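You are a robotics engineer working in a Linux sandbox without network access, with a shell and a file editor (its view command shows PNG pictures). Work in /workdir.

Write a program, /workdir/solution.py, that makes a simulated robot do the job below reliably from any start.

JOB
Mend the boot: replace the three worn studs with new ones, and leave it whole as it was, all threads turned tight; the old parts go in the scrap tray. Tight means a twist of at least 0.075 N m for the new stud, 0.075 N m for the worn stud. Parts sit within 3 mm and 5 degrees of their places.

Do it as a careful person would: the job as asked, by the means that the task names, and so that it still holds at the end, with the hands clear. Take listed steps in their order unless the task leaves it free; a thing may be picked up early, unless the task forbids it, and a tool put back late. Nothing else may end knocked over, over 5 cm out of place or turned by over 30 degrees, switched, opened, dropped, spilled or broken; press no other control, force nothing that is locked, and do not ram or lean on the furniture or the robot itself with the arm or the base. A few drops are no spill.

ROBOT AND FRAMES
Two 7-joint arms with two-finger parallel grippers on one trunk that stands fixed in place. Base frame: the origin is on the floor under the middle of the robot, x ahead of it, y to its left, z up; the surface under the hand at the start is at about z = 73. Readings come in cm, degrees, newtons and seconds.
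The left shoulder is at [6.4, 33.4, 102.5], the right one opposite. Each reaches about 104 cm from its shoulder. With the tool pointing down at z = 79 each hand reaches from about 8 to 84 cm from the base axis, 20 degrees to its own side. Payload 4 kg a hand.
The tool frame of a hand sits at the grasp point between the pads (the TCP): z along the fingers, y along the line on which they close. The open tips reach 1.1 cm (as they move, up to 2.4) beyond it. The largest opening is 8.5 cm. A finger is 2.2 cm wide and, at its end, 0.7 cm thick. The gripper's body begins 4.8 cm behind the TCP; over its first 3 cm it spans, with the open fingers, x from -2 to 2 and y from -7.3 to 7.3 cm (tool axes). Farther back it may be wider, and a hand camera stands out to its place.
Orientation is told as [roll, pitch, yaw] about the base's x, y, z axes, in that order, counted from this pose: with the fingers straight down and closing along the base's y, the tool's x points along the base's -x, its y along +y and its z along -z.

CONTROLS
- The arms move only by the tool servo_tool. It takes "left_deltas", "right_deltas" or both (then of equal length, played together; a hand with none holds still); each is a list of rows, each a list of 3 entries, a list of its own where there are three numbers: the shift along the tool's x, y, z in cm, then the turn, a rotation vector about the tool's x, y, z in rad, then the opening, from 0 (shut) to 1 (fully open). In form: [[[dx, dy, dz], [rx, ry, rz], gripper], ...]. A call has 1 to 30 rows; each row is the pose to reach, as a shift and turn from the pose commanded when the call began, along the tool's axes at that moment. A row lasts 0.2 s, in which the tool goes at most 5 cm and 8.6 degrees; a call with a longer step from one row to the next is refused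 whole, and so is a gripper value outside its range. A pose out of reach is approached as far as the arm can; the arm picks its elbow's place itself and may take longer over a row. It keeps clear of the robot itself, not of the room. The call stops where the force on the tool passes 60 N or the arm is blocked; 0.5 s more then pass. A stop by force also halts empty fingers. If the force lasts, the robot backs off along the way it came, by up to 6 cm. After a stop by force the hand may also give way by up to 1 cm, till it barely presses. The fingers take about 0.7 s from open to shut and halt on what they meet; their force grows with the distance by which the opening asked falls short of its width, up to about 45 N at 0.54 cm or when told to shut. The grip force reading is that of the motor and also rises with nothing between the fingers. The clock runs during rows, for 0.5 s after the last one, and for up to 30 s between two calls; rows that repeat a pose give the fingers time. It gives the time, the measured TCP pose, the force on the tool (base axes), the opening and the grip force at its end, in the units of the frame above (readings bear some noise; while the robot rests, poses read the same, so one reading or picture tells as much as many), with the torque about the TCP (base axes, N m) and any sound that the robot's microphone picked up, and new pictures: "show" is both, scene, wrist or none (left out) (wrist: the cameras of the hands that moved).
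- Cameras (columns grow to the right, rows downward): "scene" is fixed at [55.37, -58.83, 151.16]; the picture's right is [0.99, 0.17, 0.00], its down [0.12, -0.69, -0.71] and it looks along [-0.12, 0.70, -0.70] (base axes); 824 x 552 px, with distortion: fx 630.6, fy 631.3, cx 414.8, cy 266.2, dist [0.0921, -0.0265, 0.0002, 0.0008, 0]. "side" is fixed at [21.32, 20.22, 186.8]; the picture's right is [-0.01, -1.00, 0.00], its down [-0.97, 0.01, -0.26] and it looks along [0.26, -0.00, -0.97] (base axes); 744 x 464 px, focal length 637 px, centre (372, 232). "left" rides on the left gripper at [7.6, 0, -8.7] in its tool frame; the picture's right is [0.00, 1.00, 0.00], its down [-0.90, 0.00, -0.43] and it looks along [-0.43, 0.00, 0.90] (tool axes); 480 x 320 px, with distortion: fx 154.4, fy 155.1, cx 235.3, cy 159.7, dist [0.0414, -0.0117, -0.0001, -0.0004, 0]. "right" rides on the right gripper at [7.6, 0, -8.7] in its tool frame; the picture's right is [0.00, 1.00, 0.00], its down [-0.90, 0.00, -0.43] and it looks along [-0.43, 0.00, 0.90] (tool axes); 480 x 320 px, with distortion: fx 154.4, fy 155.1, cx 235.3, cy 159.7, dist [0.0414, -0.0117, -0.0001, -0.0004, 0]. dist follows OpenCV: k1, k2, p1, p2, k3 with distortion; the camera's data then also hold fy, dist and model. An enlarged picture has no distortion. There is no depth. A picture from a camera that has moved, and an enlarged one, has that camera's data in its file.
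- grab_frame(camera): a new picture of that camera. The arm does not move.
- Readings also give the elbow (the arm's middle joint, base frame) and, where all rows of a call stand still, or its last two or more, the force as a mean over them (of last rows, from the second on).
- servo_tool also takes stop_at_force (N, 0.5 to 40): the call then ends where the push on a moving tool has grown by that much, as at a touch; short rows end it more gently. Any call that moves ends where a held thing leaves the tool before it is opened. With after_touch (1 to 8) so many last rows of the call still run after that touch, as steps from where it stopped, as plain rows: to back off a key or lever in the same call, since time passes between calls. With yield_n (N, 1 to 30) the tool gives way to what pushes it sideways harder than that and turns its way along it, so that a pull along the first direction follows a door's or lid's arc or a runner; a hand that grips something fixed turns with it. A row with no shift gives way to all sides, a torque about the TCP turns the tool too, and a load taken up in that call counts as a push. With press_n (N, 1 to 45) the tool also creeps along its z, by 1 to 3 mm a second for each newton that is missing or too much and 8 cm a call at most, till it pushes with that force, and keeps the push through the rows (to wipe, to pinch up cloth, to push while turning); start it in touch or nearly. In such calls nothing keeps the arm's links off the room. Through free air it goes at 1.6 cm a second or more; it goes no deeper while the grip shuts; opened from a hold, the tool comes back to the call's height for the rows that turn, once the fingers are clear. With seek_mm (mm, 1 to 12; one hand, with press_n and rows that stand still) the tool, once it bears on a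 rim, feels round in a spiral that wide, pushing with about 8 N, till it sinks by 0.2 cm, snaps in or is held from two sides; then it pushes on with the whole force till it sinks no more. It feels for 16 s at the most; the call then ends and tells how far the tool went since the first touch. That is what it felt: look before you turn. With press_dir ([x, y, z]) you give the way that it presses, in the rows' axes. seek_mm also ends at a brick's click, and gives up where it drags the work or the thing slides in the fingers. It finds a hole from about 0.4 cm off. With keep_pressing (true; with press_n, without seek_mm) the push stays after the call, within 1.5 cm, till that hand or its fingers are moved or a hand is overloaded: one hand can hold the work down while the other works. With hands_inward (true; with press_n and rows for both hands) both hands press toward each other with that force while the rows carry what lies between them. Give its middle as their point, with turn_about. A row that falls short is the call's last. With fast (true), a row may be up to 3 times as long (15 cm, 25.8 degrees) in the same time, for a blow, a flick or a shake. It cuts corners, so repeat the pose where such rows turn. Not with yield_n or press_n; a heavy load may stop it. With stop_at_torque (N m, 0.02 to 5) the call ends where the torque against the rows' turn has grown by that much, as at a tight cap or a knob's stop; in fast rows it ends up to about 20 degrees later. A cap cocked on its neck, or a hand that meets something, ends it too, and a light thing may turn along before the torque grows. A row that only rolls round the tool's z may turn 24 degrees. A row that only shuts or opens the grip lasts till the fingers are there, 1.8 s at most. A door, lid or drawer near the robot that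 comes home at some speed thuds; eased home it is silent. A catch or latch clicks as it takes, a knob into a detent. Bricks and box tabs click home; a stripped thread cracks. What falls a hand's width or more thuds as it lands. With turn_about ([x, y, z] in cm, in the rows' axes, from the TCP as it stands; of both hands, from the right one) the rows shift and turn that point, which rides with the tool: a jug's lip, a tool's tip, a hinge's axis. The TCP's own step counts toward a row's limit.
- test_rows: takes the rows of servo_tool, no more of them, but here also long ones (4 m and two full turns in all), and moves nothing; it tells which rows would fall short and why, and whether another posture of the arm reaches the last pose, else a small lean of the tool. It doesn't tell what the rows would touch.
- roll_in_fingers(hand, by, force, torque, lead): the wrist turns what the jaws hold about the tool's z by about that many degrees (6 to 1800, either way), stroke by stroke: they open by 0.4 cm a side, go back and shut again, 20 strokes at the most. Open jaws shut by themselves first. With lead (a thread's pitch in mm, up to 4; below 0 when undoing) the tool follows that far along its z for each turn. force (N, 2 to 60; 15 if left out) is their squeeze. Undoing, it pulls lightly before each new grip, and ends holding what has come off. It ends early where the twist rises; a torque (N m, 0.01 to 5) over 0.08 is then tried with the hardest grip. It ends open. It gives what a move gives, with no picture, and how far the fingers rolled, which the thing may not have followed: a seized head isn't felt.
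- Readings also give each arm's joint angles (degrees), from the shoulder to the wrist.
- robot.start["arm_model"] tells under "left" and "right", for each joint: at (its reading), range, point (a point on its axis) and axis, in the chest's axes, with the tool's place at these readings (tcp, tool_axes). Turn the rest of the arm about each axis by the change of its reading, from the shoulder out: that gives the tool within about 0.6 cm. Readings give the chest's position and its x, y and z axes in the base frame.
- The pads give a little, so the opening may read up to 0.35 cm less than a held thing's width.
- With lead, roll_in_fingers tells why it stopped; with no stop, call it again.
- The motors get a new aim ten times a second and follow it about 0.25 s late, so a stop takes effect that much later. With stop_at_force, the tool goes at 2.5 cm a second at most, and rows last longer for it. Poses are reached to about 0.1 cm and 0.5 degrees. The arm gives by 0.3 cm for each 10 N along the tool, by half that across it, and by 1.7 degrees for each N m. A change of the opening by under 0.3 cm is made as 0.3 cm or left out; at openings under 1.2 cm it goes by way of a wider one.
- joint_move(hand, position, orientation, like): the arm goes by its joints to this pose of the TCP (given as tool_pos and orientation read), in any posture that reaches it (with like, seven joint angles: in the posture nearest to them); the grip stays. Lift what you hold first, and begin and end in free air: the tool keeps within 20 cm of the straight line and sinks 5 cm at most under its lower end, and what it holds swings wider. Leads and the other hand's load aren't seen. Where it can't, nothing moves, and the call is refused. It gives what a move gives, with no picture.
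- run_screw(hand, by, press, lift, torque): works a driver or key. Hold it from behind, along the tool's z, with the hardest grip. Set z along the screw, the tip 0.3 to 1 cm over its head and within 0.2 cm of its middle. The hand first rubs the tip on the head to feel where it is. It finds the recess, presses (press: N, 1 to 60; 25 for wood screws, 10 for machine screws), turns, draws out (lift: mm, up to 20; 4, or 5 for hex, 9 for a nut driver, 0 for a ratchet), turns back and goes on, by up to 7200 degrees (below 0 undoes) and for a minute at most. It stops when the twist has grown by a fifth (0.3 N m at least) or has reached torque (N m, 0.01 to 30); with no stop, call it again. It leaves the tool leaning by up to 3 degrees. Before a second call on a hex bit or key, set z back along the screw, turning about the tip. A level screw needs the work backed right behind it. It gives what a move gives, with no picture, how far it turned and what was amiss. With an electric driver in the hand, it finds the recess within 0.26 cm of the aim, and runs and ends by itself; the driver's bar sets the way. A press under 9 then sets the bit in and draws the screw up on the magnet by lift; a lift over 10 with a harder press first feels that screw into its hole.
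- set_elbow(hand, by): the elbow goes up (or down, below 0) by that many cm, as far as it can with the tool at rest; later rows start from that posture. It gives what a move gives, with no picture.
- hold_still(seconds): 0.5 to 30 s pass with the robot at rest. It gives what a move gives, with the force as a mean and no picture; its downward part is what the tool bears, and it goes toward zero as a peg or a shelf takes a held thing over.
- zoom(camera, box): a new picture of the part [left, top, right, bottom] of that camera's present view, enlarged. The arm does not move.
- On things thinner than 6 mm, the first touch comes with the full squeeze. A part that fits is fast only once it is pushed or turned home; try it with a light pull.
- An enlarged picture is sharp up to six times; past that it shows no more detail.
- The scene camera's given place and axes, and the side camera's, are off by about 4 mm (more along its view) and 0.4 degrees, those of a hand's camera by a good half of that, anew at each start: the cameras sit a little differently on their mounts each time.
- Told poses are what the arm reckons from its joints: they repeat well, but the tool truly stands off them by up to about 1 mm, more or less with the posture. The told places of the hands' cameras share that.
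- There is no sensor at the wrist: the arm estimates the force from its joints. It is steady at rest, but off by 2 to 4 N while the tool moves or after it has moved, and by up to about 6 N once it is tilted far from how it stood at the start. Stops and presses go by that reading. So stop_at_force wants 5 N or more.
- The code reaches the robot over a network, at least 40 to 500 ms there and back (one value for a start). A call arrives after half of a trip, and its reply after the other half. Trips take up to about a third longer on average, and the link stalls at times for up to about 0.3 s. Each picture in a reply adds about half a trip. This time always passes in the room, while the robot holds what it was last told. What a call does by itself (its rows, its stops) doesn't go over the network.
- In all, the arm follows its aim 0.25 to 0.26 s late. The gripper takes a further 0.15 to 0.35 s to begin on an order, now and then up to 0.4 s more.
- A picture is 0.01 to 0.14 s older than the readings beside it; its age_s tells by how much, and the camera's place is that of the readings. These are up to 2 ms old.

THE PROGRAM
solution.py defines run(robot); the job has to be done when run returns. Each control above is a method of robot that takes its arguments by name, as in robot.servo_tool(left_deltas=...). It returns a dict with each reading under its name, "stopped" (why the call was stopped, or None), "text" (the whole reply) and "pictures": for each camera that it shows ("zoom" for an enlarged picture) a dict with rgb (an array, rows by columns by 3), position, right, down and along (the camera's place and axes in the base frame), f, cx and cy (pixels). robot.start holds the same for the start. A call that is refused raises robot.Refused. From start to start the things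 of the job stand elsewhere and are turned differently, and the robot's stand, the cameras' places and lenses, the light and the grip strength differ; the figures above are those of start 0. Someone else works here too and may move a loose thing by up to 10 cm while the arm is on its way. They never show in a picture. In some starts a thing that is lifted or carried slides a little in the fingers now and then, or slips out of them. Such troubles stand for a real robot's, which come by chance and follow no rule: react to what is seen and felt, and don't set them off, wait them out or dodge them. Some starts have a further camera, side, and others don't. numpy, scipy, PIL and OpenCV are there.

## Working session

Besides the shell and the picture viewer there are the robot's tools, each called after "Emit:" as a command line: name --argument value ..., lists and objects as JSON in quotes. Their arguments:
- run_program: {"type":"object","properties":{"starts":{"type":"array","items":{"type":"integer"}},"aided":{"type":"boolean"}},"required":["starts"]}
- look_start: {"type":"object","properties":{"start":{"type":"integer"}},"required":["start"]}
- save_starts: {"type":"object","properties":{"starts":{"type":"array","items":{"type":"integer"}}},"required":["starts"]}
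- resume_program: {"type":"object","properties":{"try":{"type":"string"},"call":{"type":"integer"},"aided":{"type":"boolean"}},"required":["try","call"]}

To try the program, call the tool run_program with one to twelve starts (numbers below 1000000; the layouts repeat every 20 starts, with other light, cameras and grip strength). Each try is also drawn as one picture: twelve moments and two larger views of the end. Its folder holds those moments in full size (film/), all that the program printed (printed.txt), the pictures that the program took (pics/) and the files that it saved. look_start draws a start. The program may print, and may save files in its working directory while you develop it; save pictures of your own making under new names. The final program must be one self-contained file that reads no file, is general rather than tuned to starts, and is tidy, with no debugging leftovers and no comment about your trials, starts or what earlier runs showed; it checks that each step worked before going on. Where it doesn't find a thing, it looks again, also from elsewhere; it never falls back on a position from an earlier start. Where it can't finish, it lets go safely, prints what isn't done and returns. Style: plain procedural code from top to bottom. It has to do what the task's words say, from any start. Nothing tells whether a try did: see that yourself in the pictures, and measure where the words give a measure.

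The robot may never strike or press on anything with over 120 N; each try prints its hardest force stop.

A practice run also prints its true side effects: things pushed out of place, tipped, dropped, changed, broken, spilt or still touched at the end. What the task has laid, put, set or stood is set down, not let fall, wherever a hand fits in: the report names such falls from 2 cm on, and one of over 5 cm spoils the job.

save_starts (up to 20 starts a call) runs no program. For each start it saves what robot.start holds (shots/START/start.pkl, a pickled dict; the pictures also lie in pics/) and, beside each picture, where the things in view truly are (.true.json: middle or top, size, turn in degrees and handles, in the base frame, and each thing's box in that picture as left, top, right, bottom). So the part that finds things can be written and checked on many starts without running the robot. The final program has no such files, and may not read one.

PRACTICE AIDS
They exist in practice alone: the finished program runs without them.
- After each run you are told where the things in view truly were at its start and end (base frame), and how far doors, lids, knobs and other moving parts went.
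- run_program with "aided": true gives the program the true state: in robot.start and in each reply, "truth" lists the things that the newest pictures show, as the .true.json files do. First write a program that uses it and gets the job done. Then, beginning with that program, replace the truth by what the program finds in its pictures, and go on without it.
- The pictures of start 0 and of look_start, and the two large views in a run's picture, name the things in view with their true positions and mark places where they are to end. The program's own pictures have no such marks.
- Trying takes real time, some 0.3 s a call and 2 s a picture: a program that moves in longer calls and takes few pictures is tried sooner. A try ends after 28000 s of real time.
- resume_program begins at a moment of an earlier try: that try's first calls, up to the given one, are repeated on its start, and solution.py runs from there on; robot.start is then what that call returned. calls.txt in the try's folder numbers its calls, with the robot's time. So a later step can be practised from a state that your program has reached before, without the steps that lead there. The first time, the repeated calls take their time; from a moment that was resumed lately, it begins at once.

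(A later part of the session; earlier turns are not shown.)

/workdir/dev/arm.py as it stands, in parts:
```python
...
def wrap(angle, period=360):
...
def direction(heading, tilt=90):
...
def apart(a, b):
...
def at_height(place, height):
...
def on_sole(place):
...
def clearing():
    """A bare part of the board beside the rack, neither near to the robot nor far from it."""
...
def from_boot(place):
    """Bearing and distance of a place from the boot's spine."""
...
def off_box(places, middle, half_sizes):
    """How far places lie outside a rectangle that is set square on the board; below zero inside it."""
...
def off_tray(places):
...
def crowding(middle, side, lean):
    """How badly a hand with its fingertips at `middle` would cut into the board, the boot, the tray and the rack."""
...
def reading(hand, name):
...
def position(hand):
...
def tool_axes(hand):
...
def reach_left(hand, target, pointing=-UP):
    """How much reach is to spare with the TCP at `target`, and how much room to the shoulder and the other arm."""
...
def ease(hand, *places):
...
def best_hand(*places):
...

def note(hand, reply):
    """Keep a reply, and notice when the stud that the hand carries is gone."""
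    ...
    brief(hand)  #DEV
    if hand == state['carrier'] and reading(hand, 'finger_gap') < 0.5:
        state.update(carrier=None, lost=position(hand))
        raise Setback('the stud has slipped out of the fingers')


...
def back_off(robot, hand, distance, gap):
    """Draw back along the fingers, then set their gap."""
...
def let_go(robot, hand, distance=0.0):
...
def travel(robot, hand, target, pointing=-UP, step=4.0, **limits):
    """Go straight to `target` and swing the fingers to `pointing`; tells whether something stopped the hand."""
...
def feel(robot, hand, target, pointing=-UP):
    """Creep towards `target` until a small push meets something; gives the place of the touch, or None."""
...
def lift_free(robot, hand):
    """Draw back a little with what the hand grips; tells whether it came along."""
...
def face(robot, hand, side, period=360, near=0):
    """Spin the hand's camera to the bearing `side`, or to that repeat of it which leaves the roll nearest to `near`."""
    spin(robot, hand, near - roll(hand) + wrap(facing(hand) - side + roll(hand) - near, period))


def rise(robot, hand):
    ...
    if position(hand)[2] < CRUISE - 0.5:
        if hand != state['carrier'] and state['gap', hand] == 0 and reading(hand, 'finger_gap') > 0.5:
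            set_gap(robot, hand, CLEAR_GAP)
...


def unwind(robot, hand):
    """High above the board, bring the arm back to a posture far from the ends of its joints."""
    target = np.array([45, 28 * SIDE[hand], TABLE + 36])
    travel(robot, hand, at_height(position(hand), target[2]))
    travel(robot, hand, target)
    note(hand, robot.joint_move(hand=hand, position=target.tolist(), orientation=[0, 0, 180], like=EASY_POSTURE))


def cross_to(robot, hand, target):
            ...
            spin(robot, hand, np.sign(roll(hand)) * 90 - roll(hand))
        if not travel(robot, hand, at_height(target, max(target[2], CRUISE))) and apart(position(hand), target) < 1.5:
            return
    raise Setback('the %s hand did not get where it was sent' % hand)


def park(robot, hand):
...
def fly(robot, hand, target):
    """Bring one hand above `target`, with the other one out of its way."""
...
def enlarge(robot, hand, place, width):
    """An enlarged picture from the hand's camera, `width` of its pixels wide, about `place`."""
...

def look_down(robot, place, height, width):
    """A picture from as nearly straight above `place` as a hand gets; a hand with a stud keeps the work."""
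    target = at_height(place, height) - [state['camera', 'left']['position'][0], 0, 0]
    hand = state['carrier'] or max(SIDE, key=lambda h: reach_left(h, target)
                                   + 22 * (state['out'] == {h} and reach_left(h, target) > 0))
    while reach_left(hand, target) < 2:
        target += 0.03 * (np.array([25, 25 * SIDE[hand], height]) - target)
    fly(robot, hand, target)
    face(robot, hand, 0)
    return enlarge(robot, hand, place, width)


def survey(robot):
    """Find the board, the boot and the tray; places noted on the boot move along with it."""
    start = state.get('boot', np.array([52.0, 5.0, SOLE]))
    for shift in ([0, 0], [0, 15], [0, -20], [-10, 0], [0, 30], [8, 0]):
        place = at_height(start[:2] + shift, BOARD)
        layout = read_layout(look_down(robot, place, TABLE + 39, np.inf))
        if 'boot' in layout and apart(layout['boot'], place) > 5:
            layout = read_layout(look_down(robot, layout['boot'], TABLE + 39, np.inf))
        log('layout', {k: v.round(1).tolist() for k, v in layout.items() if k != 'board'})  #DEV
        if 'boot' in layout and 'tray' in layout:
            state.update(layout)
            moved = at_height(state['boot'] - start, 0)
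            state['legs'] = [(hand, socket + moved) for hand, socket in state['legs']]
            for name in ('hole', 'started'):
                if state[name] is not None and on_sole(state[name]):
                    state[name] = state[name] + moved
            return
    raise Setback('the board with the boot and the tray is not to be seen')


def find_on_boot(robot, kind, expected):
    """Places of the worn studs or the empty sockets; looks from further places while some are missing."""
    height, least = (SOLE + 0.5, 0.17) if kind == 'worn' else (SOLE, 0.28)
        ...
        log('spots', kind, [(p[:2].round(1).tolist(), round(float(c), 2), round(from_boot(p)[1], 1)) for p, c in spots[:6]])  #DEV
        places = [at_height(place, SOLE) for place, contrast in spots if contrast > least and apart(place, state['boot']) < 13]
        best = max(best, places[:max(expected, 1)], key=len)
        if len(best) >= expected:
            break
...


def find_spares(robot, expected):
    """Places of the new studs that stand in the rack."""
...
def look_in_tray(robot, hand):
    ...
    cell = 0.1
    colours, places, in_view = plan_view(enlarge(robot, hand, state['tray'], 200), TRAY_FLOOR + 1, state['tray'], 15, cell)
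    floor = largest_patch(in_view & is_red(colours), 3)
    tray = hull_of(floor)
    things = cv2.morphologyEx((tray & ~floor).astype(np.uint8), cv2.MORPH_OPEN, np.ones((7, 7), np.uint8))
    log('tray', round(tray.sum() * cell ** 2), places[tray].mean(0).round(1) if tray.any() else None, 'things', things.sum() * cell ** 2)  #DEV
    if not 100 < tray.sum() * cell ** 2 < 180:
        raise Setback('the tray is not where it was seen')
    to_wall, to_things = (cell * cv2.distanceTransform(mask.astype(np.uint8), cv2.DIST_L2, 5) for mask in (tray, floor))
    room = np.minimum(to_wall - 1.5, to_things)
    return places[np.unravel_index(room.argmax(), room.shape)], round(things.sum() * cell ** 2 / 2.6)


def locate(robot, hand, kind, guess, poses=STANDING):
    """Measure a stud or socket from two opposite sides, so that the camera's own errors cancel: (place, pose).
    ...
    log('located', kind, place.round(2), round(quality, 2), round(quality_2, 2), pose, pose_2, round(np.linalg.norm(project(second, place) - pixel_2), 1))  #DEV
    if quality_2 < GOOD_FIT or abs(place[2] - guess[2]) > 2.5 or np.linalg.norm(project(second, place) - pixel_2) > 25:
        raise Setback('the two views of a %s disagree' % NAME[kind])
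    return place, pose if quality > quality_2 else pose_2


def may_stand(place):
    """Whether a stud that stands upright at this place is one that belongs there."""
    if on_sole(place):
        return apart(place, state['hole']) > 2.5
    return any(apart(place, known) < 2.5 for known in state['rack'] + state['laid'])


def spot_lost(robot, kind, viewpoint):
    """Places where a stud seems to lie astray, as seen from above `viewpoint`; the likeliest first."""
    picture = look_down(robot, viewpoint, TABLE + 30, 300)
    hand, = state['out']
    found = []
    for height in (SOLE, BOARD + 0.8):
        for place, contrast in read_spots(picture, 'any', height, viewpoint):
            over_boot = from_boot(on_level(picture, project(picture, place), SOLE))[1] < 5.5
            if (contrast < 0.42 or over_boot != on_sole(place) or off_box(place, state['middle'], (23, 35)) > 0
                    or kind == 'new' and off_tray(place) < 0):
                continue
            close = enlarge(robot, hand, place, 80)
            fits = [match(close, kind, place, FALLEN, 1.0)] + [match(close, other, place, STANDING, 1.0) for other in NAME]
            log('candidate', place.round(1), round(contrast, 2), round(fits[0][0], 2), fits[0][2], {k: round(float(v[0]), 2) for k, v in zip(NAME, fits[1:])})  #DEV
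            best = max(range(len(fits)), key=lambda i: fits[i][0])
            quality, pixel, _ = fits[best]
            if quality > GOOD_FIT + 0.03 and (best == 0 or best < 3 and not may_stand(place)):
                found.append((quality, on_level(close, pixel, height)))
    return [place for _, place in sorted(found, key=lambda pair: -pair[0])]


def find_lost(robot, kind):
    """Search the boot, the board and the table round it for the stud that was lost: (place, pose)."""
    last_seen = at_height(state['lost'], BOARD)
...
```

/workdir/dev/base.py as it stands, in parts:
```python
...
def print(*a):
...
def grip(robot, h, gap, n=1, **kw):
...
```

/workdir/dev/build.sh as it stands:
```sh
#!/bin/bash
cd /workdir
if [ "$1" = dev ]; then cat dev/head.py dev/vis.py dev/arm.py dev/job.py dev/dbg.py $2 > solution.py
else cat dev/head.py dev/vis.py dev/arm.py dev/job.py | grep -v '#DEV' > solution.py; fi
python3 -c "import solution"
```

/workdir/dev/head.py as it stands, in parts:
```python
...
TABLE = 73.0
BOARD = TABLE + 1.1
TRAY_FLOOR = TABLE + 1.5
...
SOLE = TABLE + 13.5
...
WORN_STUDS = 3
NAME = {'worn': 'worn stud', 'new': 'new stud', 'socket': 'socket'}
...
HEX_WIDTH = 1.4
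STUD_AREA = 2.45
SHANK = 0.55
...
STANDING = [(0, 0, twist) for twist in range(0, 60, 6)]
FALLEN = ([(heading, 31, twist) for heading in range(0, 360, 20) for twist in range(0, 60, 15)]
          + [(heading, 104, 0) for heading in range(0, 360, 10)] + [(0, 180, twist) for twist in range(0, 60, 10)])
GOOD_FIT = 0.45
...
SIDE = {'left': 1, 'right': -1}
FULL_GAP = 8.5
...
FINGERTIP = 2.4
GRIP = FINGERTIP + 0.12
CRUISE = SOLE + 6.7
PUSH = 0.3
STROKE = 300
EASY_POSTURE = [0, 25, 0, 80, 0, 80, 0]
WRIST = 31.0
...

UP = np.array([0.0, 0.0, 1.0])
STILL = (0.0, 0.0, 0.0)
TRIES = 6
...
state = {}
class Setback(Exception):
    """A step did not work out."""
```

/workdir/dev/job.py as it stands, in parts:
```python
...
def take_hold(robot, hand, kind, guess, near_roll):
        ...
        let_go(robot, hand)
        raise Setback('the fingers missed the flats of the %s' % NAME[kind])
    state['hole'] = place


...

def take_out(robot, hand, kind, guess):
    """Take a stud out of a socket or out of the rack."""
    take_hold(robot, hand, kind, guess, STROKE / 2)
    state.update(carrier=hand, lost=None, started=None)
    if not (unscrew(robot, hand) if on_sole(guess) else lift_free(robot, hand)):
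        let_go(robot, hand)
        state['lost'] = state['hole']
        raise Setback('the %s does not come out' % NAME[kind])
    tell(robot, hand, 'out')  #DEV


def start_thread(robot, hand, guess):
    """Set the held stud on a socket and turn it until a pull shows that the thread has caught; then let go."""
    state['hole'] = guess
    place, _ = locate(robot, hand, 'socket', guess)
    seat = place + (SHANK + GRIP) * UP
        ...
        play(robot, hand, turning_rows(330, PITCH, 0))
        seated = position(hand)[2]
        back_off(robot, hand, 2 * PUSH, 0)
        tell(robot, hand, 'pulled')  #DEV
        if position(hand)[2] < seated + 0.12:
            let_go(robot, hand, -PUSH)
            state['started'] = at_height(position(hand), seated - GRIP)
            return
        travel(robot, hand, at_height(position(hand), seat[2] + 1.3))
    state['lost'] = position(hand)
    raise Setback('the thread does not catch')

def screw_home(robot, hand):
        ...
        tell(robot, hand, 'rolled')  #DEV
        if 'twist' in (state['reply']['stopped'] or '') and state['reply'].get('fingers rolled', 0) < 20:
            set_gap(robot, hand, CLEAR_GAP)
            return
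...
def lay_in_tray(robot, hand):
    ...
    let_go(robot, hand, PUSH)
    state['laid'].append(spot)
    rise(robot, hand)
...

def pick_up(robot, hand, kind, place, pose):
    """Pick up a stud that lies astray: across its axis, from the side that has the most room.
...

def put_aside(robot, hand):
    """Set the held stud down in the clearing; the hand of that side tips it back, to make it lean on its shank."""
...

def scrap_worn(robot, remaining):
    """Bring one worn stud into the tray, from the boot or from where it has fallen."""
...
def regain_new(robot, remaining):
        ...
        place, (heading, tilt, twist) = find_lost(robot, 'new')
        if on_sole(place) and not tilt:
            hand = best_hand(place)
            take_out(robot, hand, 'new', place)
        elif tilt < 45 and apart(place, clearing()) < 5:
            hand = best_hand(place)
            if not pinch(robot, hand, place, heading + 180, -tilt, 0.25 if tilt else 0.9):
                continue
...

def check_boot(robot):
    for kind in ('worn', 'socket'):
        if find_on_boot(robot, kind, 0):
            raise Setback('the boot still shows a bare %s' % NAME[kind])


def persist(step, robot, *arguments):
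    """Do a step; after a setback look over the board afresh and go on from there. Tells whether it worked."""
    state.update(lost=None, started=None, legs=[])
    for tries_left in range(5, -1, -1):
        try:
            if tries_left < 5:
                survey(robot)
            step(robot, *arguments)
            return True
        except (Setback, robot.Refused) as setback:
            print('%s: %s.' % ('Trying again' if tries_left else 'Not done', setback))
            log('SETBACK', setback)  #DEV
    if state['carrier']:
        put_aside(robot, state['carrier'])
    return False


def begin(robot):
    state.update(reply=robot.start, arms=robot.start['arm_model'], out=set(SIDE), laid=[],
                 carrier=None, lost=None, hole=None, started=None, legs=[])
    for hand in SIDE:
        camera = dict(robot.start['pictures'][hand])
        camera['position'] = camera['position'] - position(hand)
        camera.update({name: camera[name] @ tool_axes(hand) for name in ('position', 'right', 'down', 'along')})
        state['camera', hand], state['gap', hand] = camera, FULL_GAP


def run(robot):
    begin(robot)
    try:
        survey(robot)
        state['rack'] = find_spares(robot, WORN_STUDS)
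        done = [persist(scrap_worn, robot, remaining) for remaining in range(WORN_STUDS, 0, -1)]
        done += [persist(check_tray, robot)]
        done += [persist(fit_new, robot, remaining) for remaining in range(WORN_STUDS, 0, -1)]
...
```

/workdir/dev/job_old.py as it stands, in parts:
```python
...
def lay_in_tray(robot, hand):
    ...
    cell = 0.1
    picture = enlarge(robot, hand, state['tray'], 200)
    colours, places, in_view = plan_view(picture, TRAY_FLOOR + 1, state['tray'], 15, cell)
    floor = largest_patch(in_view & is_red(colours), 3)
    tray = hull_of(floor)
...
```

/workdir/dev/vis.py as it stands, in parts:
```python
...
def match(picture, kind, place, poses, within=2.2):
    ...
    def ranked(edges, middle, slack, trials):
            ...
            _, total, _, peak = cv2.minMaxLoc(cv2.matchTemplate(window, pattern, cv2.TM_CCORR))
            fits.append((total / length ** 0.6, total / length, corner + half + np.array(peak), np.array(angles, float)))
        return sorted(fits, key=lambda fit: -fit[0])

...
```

```bash
cd /workdir; python3 - <<'E'
def sub(path, pairs):
    s=open(path).read()
    for a,b in pairs:
        assert s.count(a)==1,(path,a,s.count(a))
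        s=s.replace(a,b)
    open(path,'w').write(s)
def cut(path, start, end, new):
    s=open(path).read()
    a=s.index(start); b=s.index(end) if end else len(s)
    open(path,'w').write(s[:a]+new+s[b:])

cut('dev/arm.py','def look_down','def find_on_boot','''def look_down(robot, place, height, width):
    """A picture from as nearly straight above `place` as a hand gets; a hand with a stud keeps the work."""
    target = at_height(place, height) - [state['camera', 'left']['position'][0], 0, 0]
    hand = state['carrier'] or best_hand(target)
    if not state['carrier'] and len(state['out']) == 1 and reach_left(*state['out'], target) > 0:
        hand, = state['out']
    way = at_height(home(hand), height) - target
    steps = [target + part * way for part in np.linspace(0, 1, 40)]
    fly(robot, hand, next((step for step in steps if reach_left(hand, step) > 2), steps[-1]))
    face(robot, hand, 0)
    return enlarge(robot, hand, place, width)


def survey(robot):
    """Find the board, the boot and the tray; places noted on the boot move along with it."""
    expected = state.get('boot', AHEAD)
    for shift in ([0, 0, 0], [0, 15, 0], [0, -15, 0], [-10, 0, 0], [0, 30, 0], [8, 0, 0]):
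        viewpoint = at_height(expected + shift, BOARD)
        layout = read_layout(look_down(robot, viewpoint, TABLE + 39, np.inf))
        if layout and apart(layout['boot'], viewpoint) > 4:
            layout = read_layout(look_down(robot, layout['boot'], TABLE + 39, np.inf))
        log('layout', layout and {k: v.round(1).tolist() for k, v in layout.items() if k != 'board'})  #DEV
        if layout:
            state.update(layout)
            moved = at_height(state['boot'] - expected, 0)
            state['legs'] = [(hand, socket + moved) for hand, socket in state['legs']]
            for name in ('socket', 'started'):
                if state[name] is not None:
                    state[name] = state[name] + moved
            return
    raise Setback('the board with the boot and the tray is not to be seen')


''')
cut('dev/arm.py','def may_stand','def find_lost','''def may_stand(place):
    """Whether a stud that stands upright at this place is one that belongs there."""
    if on_sole(place):
        return state['socket'] is None or apart(place, state['socket']) > 2.5
    return any(apart(place, known) < 2.5 for known in state['standing'])


def spot_lost(robot, kind, viewpoint):
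    """Places where a stud seems to lie astray, as seen from above `viewpoint`; the likeliest first."""
    picture = look_down(robot, viewpoint, TABLE + 30, 300)
    hand, = state['out']
    found = []
    for height in (SOLE, BOARD + 0.8):
        for place, contrast in read_spots(picture, 'any', height, viewpoint):
            over_boot = from_boot(on_level(picture, project(picture, place), SOLE))[1] < 5.5
            wanted = off_box(place, state['middle'], (23, 35)) < 0 and (kind == 'worn' or off_tray(place) > 0)
            if contrast < 0.42 or over_boot != on_sole(place) or not wanted:
                continue
            close = enlarge(robot, hand, place, 80)
            fits = {other: match(close, other, place, STANDING, 1.0) for other in NAME}
            fits['fallen'] = match(close, kind, place, FALLEN, 1.0)
            log('candidate', place.round(1), round(contrast, 2), round(fits['fallen'][0], 2), fits['fallen'][2], {k: round(float(fits[k][0]), 2) for k in NAME})  #DEV
            best = max(fits, key=lambda name: fits[name][0])
            quality, pixel, _ = fits[best]
            if quality > GOOD_FIT + 0.03 and (best == 'fallen' or best != 'socket' and not may_stand(place)):
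                found.append((quality, on_level(close, pixel, height)))
    return [place for _, place in sorted(found, key=lambda pair: -pair[0])]


''')
sub('dev/arm.py',[
("""def unwind(robot, hand):
    \"\"\"High above the board, bring the arm back to a posture far from the ends of its joints.\"\"\"
    target = np.array([45, 28 * SIDE[hand], TABLE + 36])
    travel(robot, hand, at_height(position(hand), target[2]))
    travel(robot, hand, target)
    note(hand, robot.joint_move(hand=hand, position=target.tolist(), orientation=[0, 0, 180], like=EASY_POSTURE))
""","""def home(hand):
    \"\"\"A place high above the table that the hand reaches with ease.\"\"\"
    return np.array([45, 28 * SIDE[hand], TABLE + 36])


def unwind(robot, hand):
    \"\"\"Bring the arm back to a posture far from the ends of its joints.\"\"\"
    travel(robot, hand, at_height(position(hand), home(hand)[2]))
    travel(robot, hand, home(hand))
    note(hand, robot.joint_move(hand=hand, position=home(hand).tolist(), orientation=[0, 0, 180], like=EASY_POSTURE))
"""),
("""        places = [at_height(place, SOLE) for place, contrast in spots if contrast > least and apart(place, state['boot']) < 13]
""","""        places = [at_height(place, SOLE) for place, contrast in spots
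                  if contrast > least and apart(place, state['boot']) < 13]
"""),
("""    colours, places, in_view = plan_view(enlarge(robot, hand, state['tray'], 200), TRAY_FLOOR + 1, state['tray'], 15, cell)
""","""    picture = enlarge(robot, hand, state['tray'], 200)
    colours, places, in_view = plan_view(picture, TRAY_FLOOR + 1, state['tray'], 15, cell)
"""),
("""    things = cv2.morphologyEx((tray & ~floor).astype(np.uint8), cv2.MORPH_OPEN, np.ones((7, 7), np.uint8))
""","""    things = opened(tray & ~floor, 7)
"""),
("""    to_wall, to_things = (cell * cv2.distanceTransform(mask.astype(np.uint8), cv2.DIST_L2, 5) for mask in (tray, floor))
    room = np.minimum(to_wall - 1.5, to_things)
""","""    to_wall, to_things = (cv2.distanceTransform(mask.astype(np.uint8), cv2.DIST_L2, 5) for mask in (tray, floor))
    room = np.minimum(to_wall * cell - 1.5, to_things * cell)
"""),
("round(things.sum() * cell ** 2 / 2.6)","round(things.sum() * cell ** 2 / STUD_AREA)"),
("""    if quality_2 < GOOD_FIT or abs(place[2] - guess[2]) > 2.5 or np.linalg.norm(project(second, place) - pixel_2) > 25:
""","""    miss = np.linalg.norm(project(second, place) - pixel_2)
    if quality_2 < GOOD_FIT or abs(place[2] - guess[2]) > 2.5 or miss > 25:
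"""),
("""        if not travel(robot, hand, at_height(target, max(target[2], CRUISE))) and apart(position(hand), target) < 1.5:
            return
""","""        stopped = travel(robot, hand, at_height(target, max(target[2], CRUISE)))
        if not stopped and apart(position(hand), target) < 1.5:
            return
"""),
("""    \"\"\"Spin the hand's camera to the bearing `side`, or to that repeat of it which leaves the roll nearest to `near`.\"\"\"
""","""    \"\"\"Spin the hand's camera to the bearing `side`, or to the repeat of it that leaves the roll nearest `near`.\"\"\"
"""),
])
sub('dev/head.py',[("""UP = np.array""","""AHEAD = np.array([55.0, 0.0, SOLE])
UP = np.array""")])

sub('dev/job.py',[
("""        raise Setback('the fingers missed the flats of the %s' % NAME[kind])
    state['hole'] = place
""","""        raise Setback('the fingers missed the flats of the %s' % NAME[kind])
"""),
("""    state['hole'] = guess
    place, _""","""    state['socket'] = guess
    place, _"""),
("""        seated = position(hand)[2]
        back_off(robot, hand, 2 * PUSH, 0)
        tell(robot, hand, 'pulled')  #DEV
        if position(hand)[2] < seated + 0.12:
            let_go(robot, hand, -PUSH)
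            state['started'] = at_height(position(hand), seated - GRIP)
            return
""","""        seated = position(hand)[2]
        state['carrier'] = None
        back_off(robot, hand, 2 * PUSH, 0)
        tell(robot, hand, 'pulled')  #DEV
        if position(hand)[2] < seated + 0.12 or not holds(hand):
            let_go(robot, hand, -PUSH * holds(hand))
            state['started'] = place + SHANK * UP
            return
        state['carrier'] = hand
"""),
("state['laid'].append(spot)","state['standing'].append(spot)"),
("""        if 'twist' in (state['reply']['stopped'] or '') and state['reply'].get('fingers rolled', 0) < 20:
""","""        if 'twist' in (state['reply']['stopped'] or '') and state['reply'].get('fingers rolled', 0) < 20:
"""),
])
cut('dev/job.py','def take_out','def start_thread','''def take_out(robot, hand, kind, guess):
    """Take a stud out of a socket or out of the rack; one that sticks, or slides down in the fingers, is left there."""
    take_hold(robot, hand, kind, guess, STROKE / 2)
    state['standing'] = [place for place in state['standing'] if apart(place, guess) > 2.5]
    state.update(carrier=hand, socket=guess if on_sole(guess) else None)
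    came = unscrew(robot, hand) if on_sole(guess) else lift_free(robot, hand)
    tell(robot, hand, 'out')  #DEV
    if not came or reading(hand, 'finger_gap') < HEX_WIDTH - 0.1:
        feel(robot, hand, position(hand) - 2 * UP)
        let_go(robot, hand, PUSH)
        raise Setback('the %s does not come out with the fingers' % NAME[kind])
    state.update(lost=None, started=None)


''')
sub('dev/arm.py',[
("""def note(hand, reply):""","""def holds(hand):
    \"\"\"Whether the fingers were told to shut, and something keeps them apart.\"\"\"
    return state['gap', hand] == 0 and reading(hand, 'finger_gap') > 0.5


def note(hand, reply):"""),
("if hand == state['carrier'] and reading(hand, 'finger_gap') < 0.5:","if hand == state['carrier'] and reading(hand, 'finger_gap') < 0.5:"),
("if hand != state['carrier'] and state['gap', hand] == 0 and reading(hand, 'finger_gap') > 0.5:","if hand != state['carrier'] and holds(hand):"),
])
cut('dev/job.py','def pick_up','def put_aside','''def awkwardness(hand, middle, side, lean):
    """How ill a grip suits the room about it and the reach of the arm, which has to keep over the board."""
    wrist = middle + (FINGERTIP + WRIST) * direction(side, lean)
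    overhang = off_box(wrist, state['middle'], (24 if lean else np.inf, 36))
    overreach = 2 - reach_left(hand, middle + FINGERTIP * UP, -direction(side, lean))
    return crowding(middle, side, lean) + max(overhang, 0) + max(overreach, 0)


def choose_grip(hand, middle, pose, to_tip, failed):
    """The (place, side, lean) of a grip across a fallen stud's axis, from a side that has room and has not `failed`.

    A stud that is to be tipped up afterwards is taken from the side of its head, with the hand leaning.
    """
    heading, tilt, _ = pose
    grips = []
    for side, lean, shift in itertools.product(heading + np.arange(0, 360, 15), (0, 12, 25, 35), (0, -0.5, 0.5)):
        place = middle + shift * direction(side)
        cost = awkwardness(hand, place, side, lean) + abs(shift) / 4
        cost += sum(abs(wrap(side - other, 180)) < 25 for other in failed)
        cost += np.sin(np.radians(side - heading)) ** 2 / 2 if tilt % 180 else 0
        cost += abs(lean - 25) / 100 + abs(wrap(side - heading)) / 180 if to_tip else lean / 200
        grips.append((cost, place, side, lean))
    log('grip', min(grips, key=lambda grip: grip[0]))  #DEV
    return min(grips, key=lambda grip: grip[0])[1:]


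def pick_up(robot, hand, kind, place, pose):
    """Pick up a stud that lies astray; after a miss, measure it afresh and come from another side."""
    failed = []
    for _ in range(3):
        if failed:
            place, pose = locate(robot, hand, kind, place, STANDING + FALLEN)
        to_tip = kind == 'new' and pose[1] > 90 and apart(place, clearing()) < 5
        middle, side, lean = choose_grip(hand, place + 0.3 * direction(*pose[:2]), pose, to_tip, failed)
        if pinch(robot, hand, middle, side, lean, 0.1):
            return
        failed.append(side)
    raise Setback('the %s cannot be picked up' % NAME[kind])


''')
sub('dev/job.py',[
("""        if on_sole(place) and not tilt:
            hand = best_hand(place)
            take_out(robot, hand, 'new', place)
        elif tilt < 45 and apart(place, clearing()) < 5:
            hand = best_hand(place)
            if not""","""        hand = best_hand(place)
        if not tilt and (on_sole(place) or any(apart(place, hole) < 1 for hole in state['rack'])):
            take_out(robot, hand, 'new', place)
        elif tilt < 45 and apart(place, clearing()) < 5:
            if not"""),
("""def scrap_worn(""","""def take_stock(robot):
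    survey(robot)
    state['rack'] = find_spares(robot, WORN_STUDS)
    state['standing'] = list(state['rack'])


def scrap_worn("""),
])
cut('dev/job.py','def check_boot',None,'''def check_boot(robot):
    if find_on_boot(robot, 'worn', 0):
        raise Setback('a worn stud is still on the boot')
    if find_on_boot(robot, 'socket', 0):
        raise Setback('a socket is still empty')


def clear_hands(robot):
    """Set down what a hand still holds, and take the hands away from the board."""
    if state['carrier']:
        put_aside(robot, state['carrier'])
    for hand in list(state['out']):
        park(robot, hand)


def persist(robot, step, *arguments):
    """Do a step; after a setback look over the board afresh and go on from there. Tells whether it worked."""
    state.update(socket=None, started=None, lost=None, legs=[])
    for attempt in range(TRIES):
        try:
            if attempt:
                survey(robot)
            step(robot, *arguments)
            return True
        except (Setback, robot.Refused) as setback:
            print('Setback: %s.' % setback)
            log('SETBACK', setback)  #DEV
    return False


def note_start(robot):
    state.update(
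        reply=robot.start,              # the newest readings
        arms=robot.start['arm_model'],
        out=set(SIDE),                  # the hands that are not parked
        carrier=None,                   # the hand that holds a loose stud
        rack=[],                        # the holes of the rack
        standing=[],                    # where studs stand by right, off the boot
        socket=None,                    # the socket that is being worked on
        started=None,                   # where a new stud has caught its thread, but is not tight yet
        lost=None,                      # where a stud that is astray was last known to be
        legs=[])                        # the (hand, socket) moves that the new stud has yet to make
    for hand in SIDE:
        camera = dict(robot.start['pictures'][hand])
        camera['position'] = camera['position'] - position(hand)
        camera.update({name: camera[name] @ tool_axes(hand) for name in ('position', 'right', 'down', 'along')})
        state['camera', hand], state['gap', hand] = camera, FULL_GAP


def run(robot):
    note_start(robot)
    countdown = range(WORN_STUDS, 0, -1)
    steps = [('taking a worn stud to the tray', scrap_worn, remaining) for remaining in countdown]
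    steps += [('getting all worn studs into the tray', check_tray)]
    steps += [('fitting a new stud and turning it tight', fit_new, remaining) for remaining in countdown]
    steps += [('making the boot whole', check_boot)]
    undone = []
    if not persist(robot, take_stock):
        steps, undone = [], ['the whole job']
    for name, step, *arguments in steps:
        if not persist(robot, step, *arguments):
            undone.append(name)
            persist(robot, clear_hands)
    if not persist(robot, clear_hands):
        undone.append('clearing the hands')
    print('Not done: %s.' % '; '.join(undone) if undone else 'The boot is mended.')
''')
E
dev/build.sh dev; grep -n "hole'\]\|'laid'\]" solution.py; grep -v '#DEV' solution.py | awk 'length>120' | cut -c1-80; cat dev/x_slip.py
```

```text
            fits.append((total / length ** 0.6, total / length, corner + half + 
        if f.f_code.co_name not in ('play', 'persist', 'run', 'note', 'travel', 
    log(' ', r['time_s'], h[0], '<'.join(names[:2]), r[h+'_tool_pos'], r[h+'_ori
        [l[:150] for l in r['text'].split('\n') if not l.startswith(('left_', 'r
        log('TRUTH', tag, [(t['name'][:4], t['centre'], t['yaw'], t['tilt']) for
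    log('LOST', [(t['name'][:4], t['centre'], t['yaw'], t['tilt']) for t in r.ge


def run(robot):
    """one worn + one new, each with one forced slip"""
    import time
    begin(robot)
    seed = int(abs(position('left')[0]) * 1000 + abs(position('right')[1]) * 100) + SEED
    rng = np.random.default_rng(seed)
    g = globals()
    armed = {}
    def slip(hand):
        armed.clear()
        c, state['carrier'] = state['carrier'], None
        set_gap(robot, hand, 3.0)
        state['carrier'] = c
        try:
            set_gap(robot, hand, 0)
        finally:
            lost(robot)
    real_cross = g['cross_to']
    def cross(robot, hand, target):
        if 'part' in armed and state['carrier'] == hand:
            rise(robot, hand)
            real_cross(robot, hand, position(hand) + armed['part'] * (target - position(hand)) + np.array([*rng.normal(0, .5, 2), 0]))
            slip(hand)
        real_cross(robot, hand, target)
    g['cross_to'] = cross
    survey(robot)
    armed['part'] = rng.choice([0, .3, .6, 1, 1])
    print('worn', armed)
    persist(scrap_worn, robot, 3)
    armed['part'] = rng.choice([0, .3, .6, 1, 1])
    print('new', armed)
    real_spares = g['find_spares']
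    g['find_spares'] = lambda robot, n: real_spares(robot, 3)
    def short(robot, hand):
        set_gap(robot, hand, CLEAR_GAP)
    g['screw_home'] = short
    persist(fit_new, robot, 1)
    look_in_tray(robot, 'left')
    lost(robot)


SEED = 0
```

```bash
cd /workdir; python3 - <<'E'
def sub(path, pairs):
    s=open(path).read()
    for a,b in pairs:
        assert s.count(a)==1,(path,a,s.count(a))
        s=s.replace(a,b)
    open(path,'w').write(s)
sub('dev/arm.py',[("state.update(carrier=None, lost=position(hand))","state.update(carrier=None, started=None, lost=position(hand))")])
sub('dev/vis.py',[("""            fits.append((total / length ** 0.6, total / length, corner + half + np.array(peak), np.array(angles, float)))
""","""            pixel = corner + half + np.array(peak)
            fits.append((total / length ** 0.6, total / length, pixel, np.array(angles, float)))
""")])
sub('dev/x_slip.py',[("    begin(robot)\n","    note_start(robot)\n    state['cap'] = 1250\n"),("    survey(robot)\n","    take_stock(robot)\n"),
("persist(scrap_worn, robot, 3)","g['TRIES'] = 3\n    persist(robot, scrap_worn, 3)"),("persist(fit_new, robot, 1)","persist(robot, fit_new, 1)"),("SEED = 0","SEED = 1")])
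E
dev/build.sh dev dev/x_slip.py
```

```text
(no output)
```

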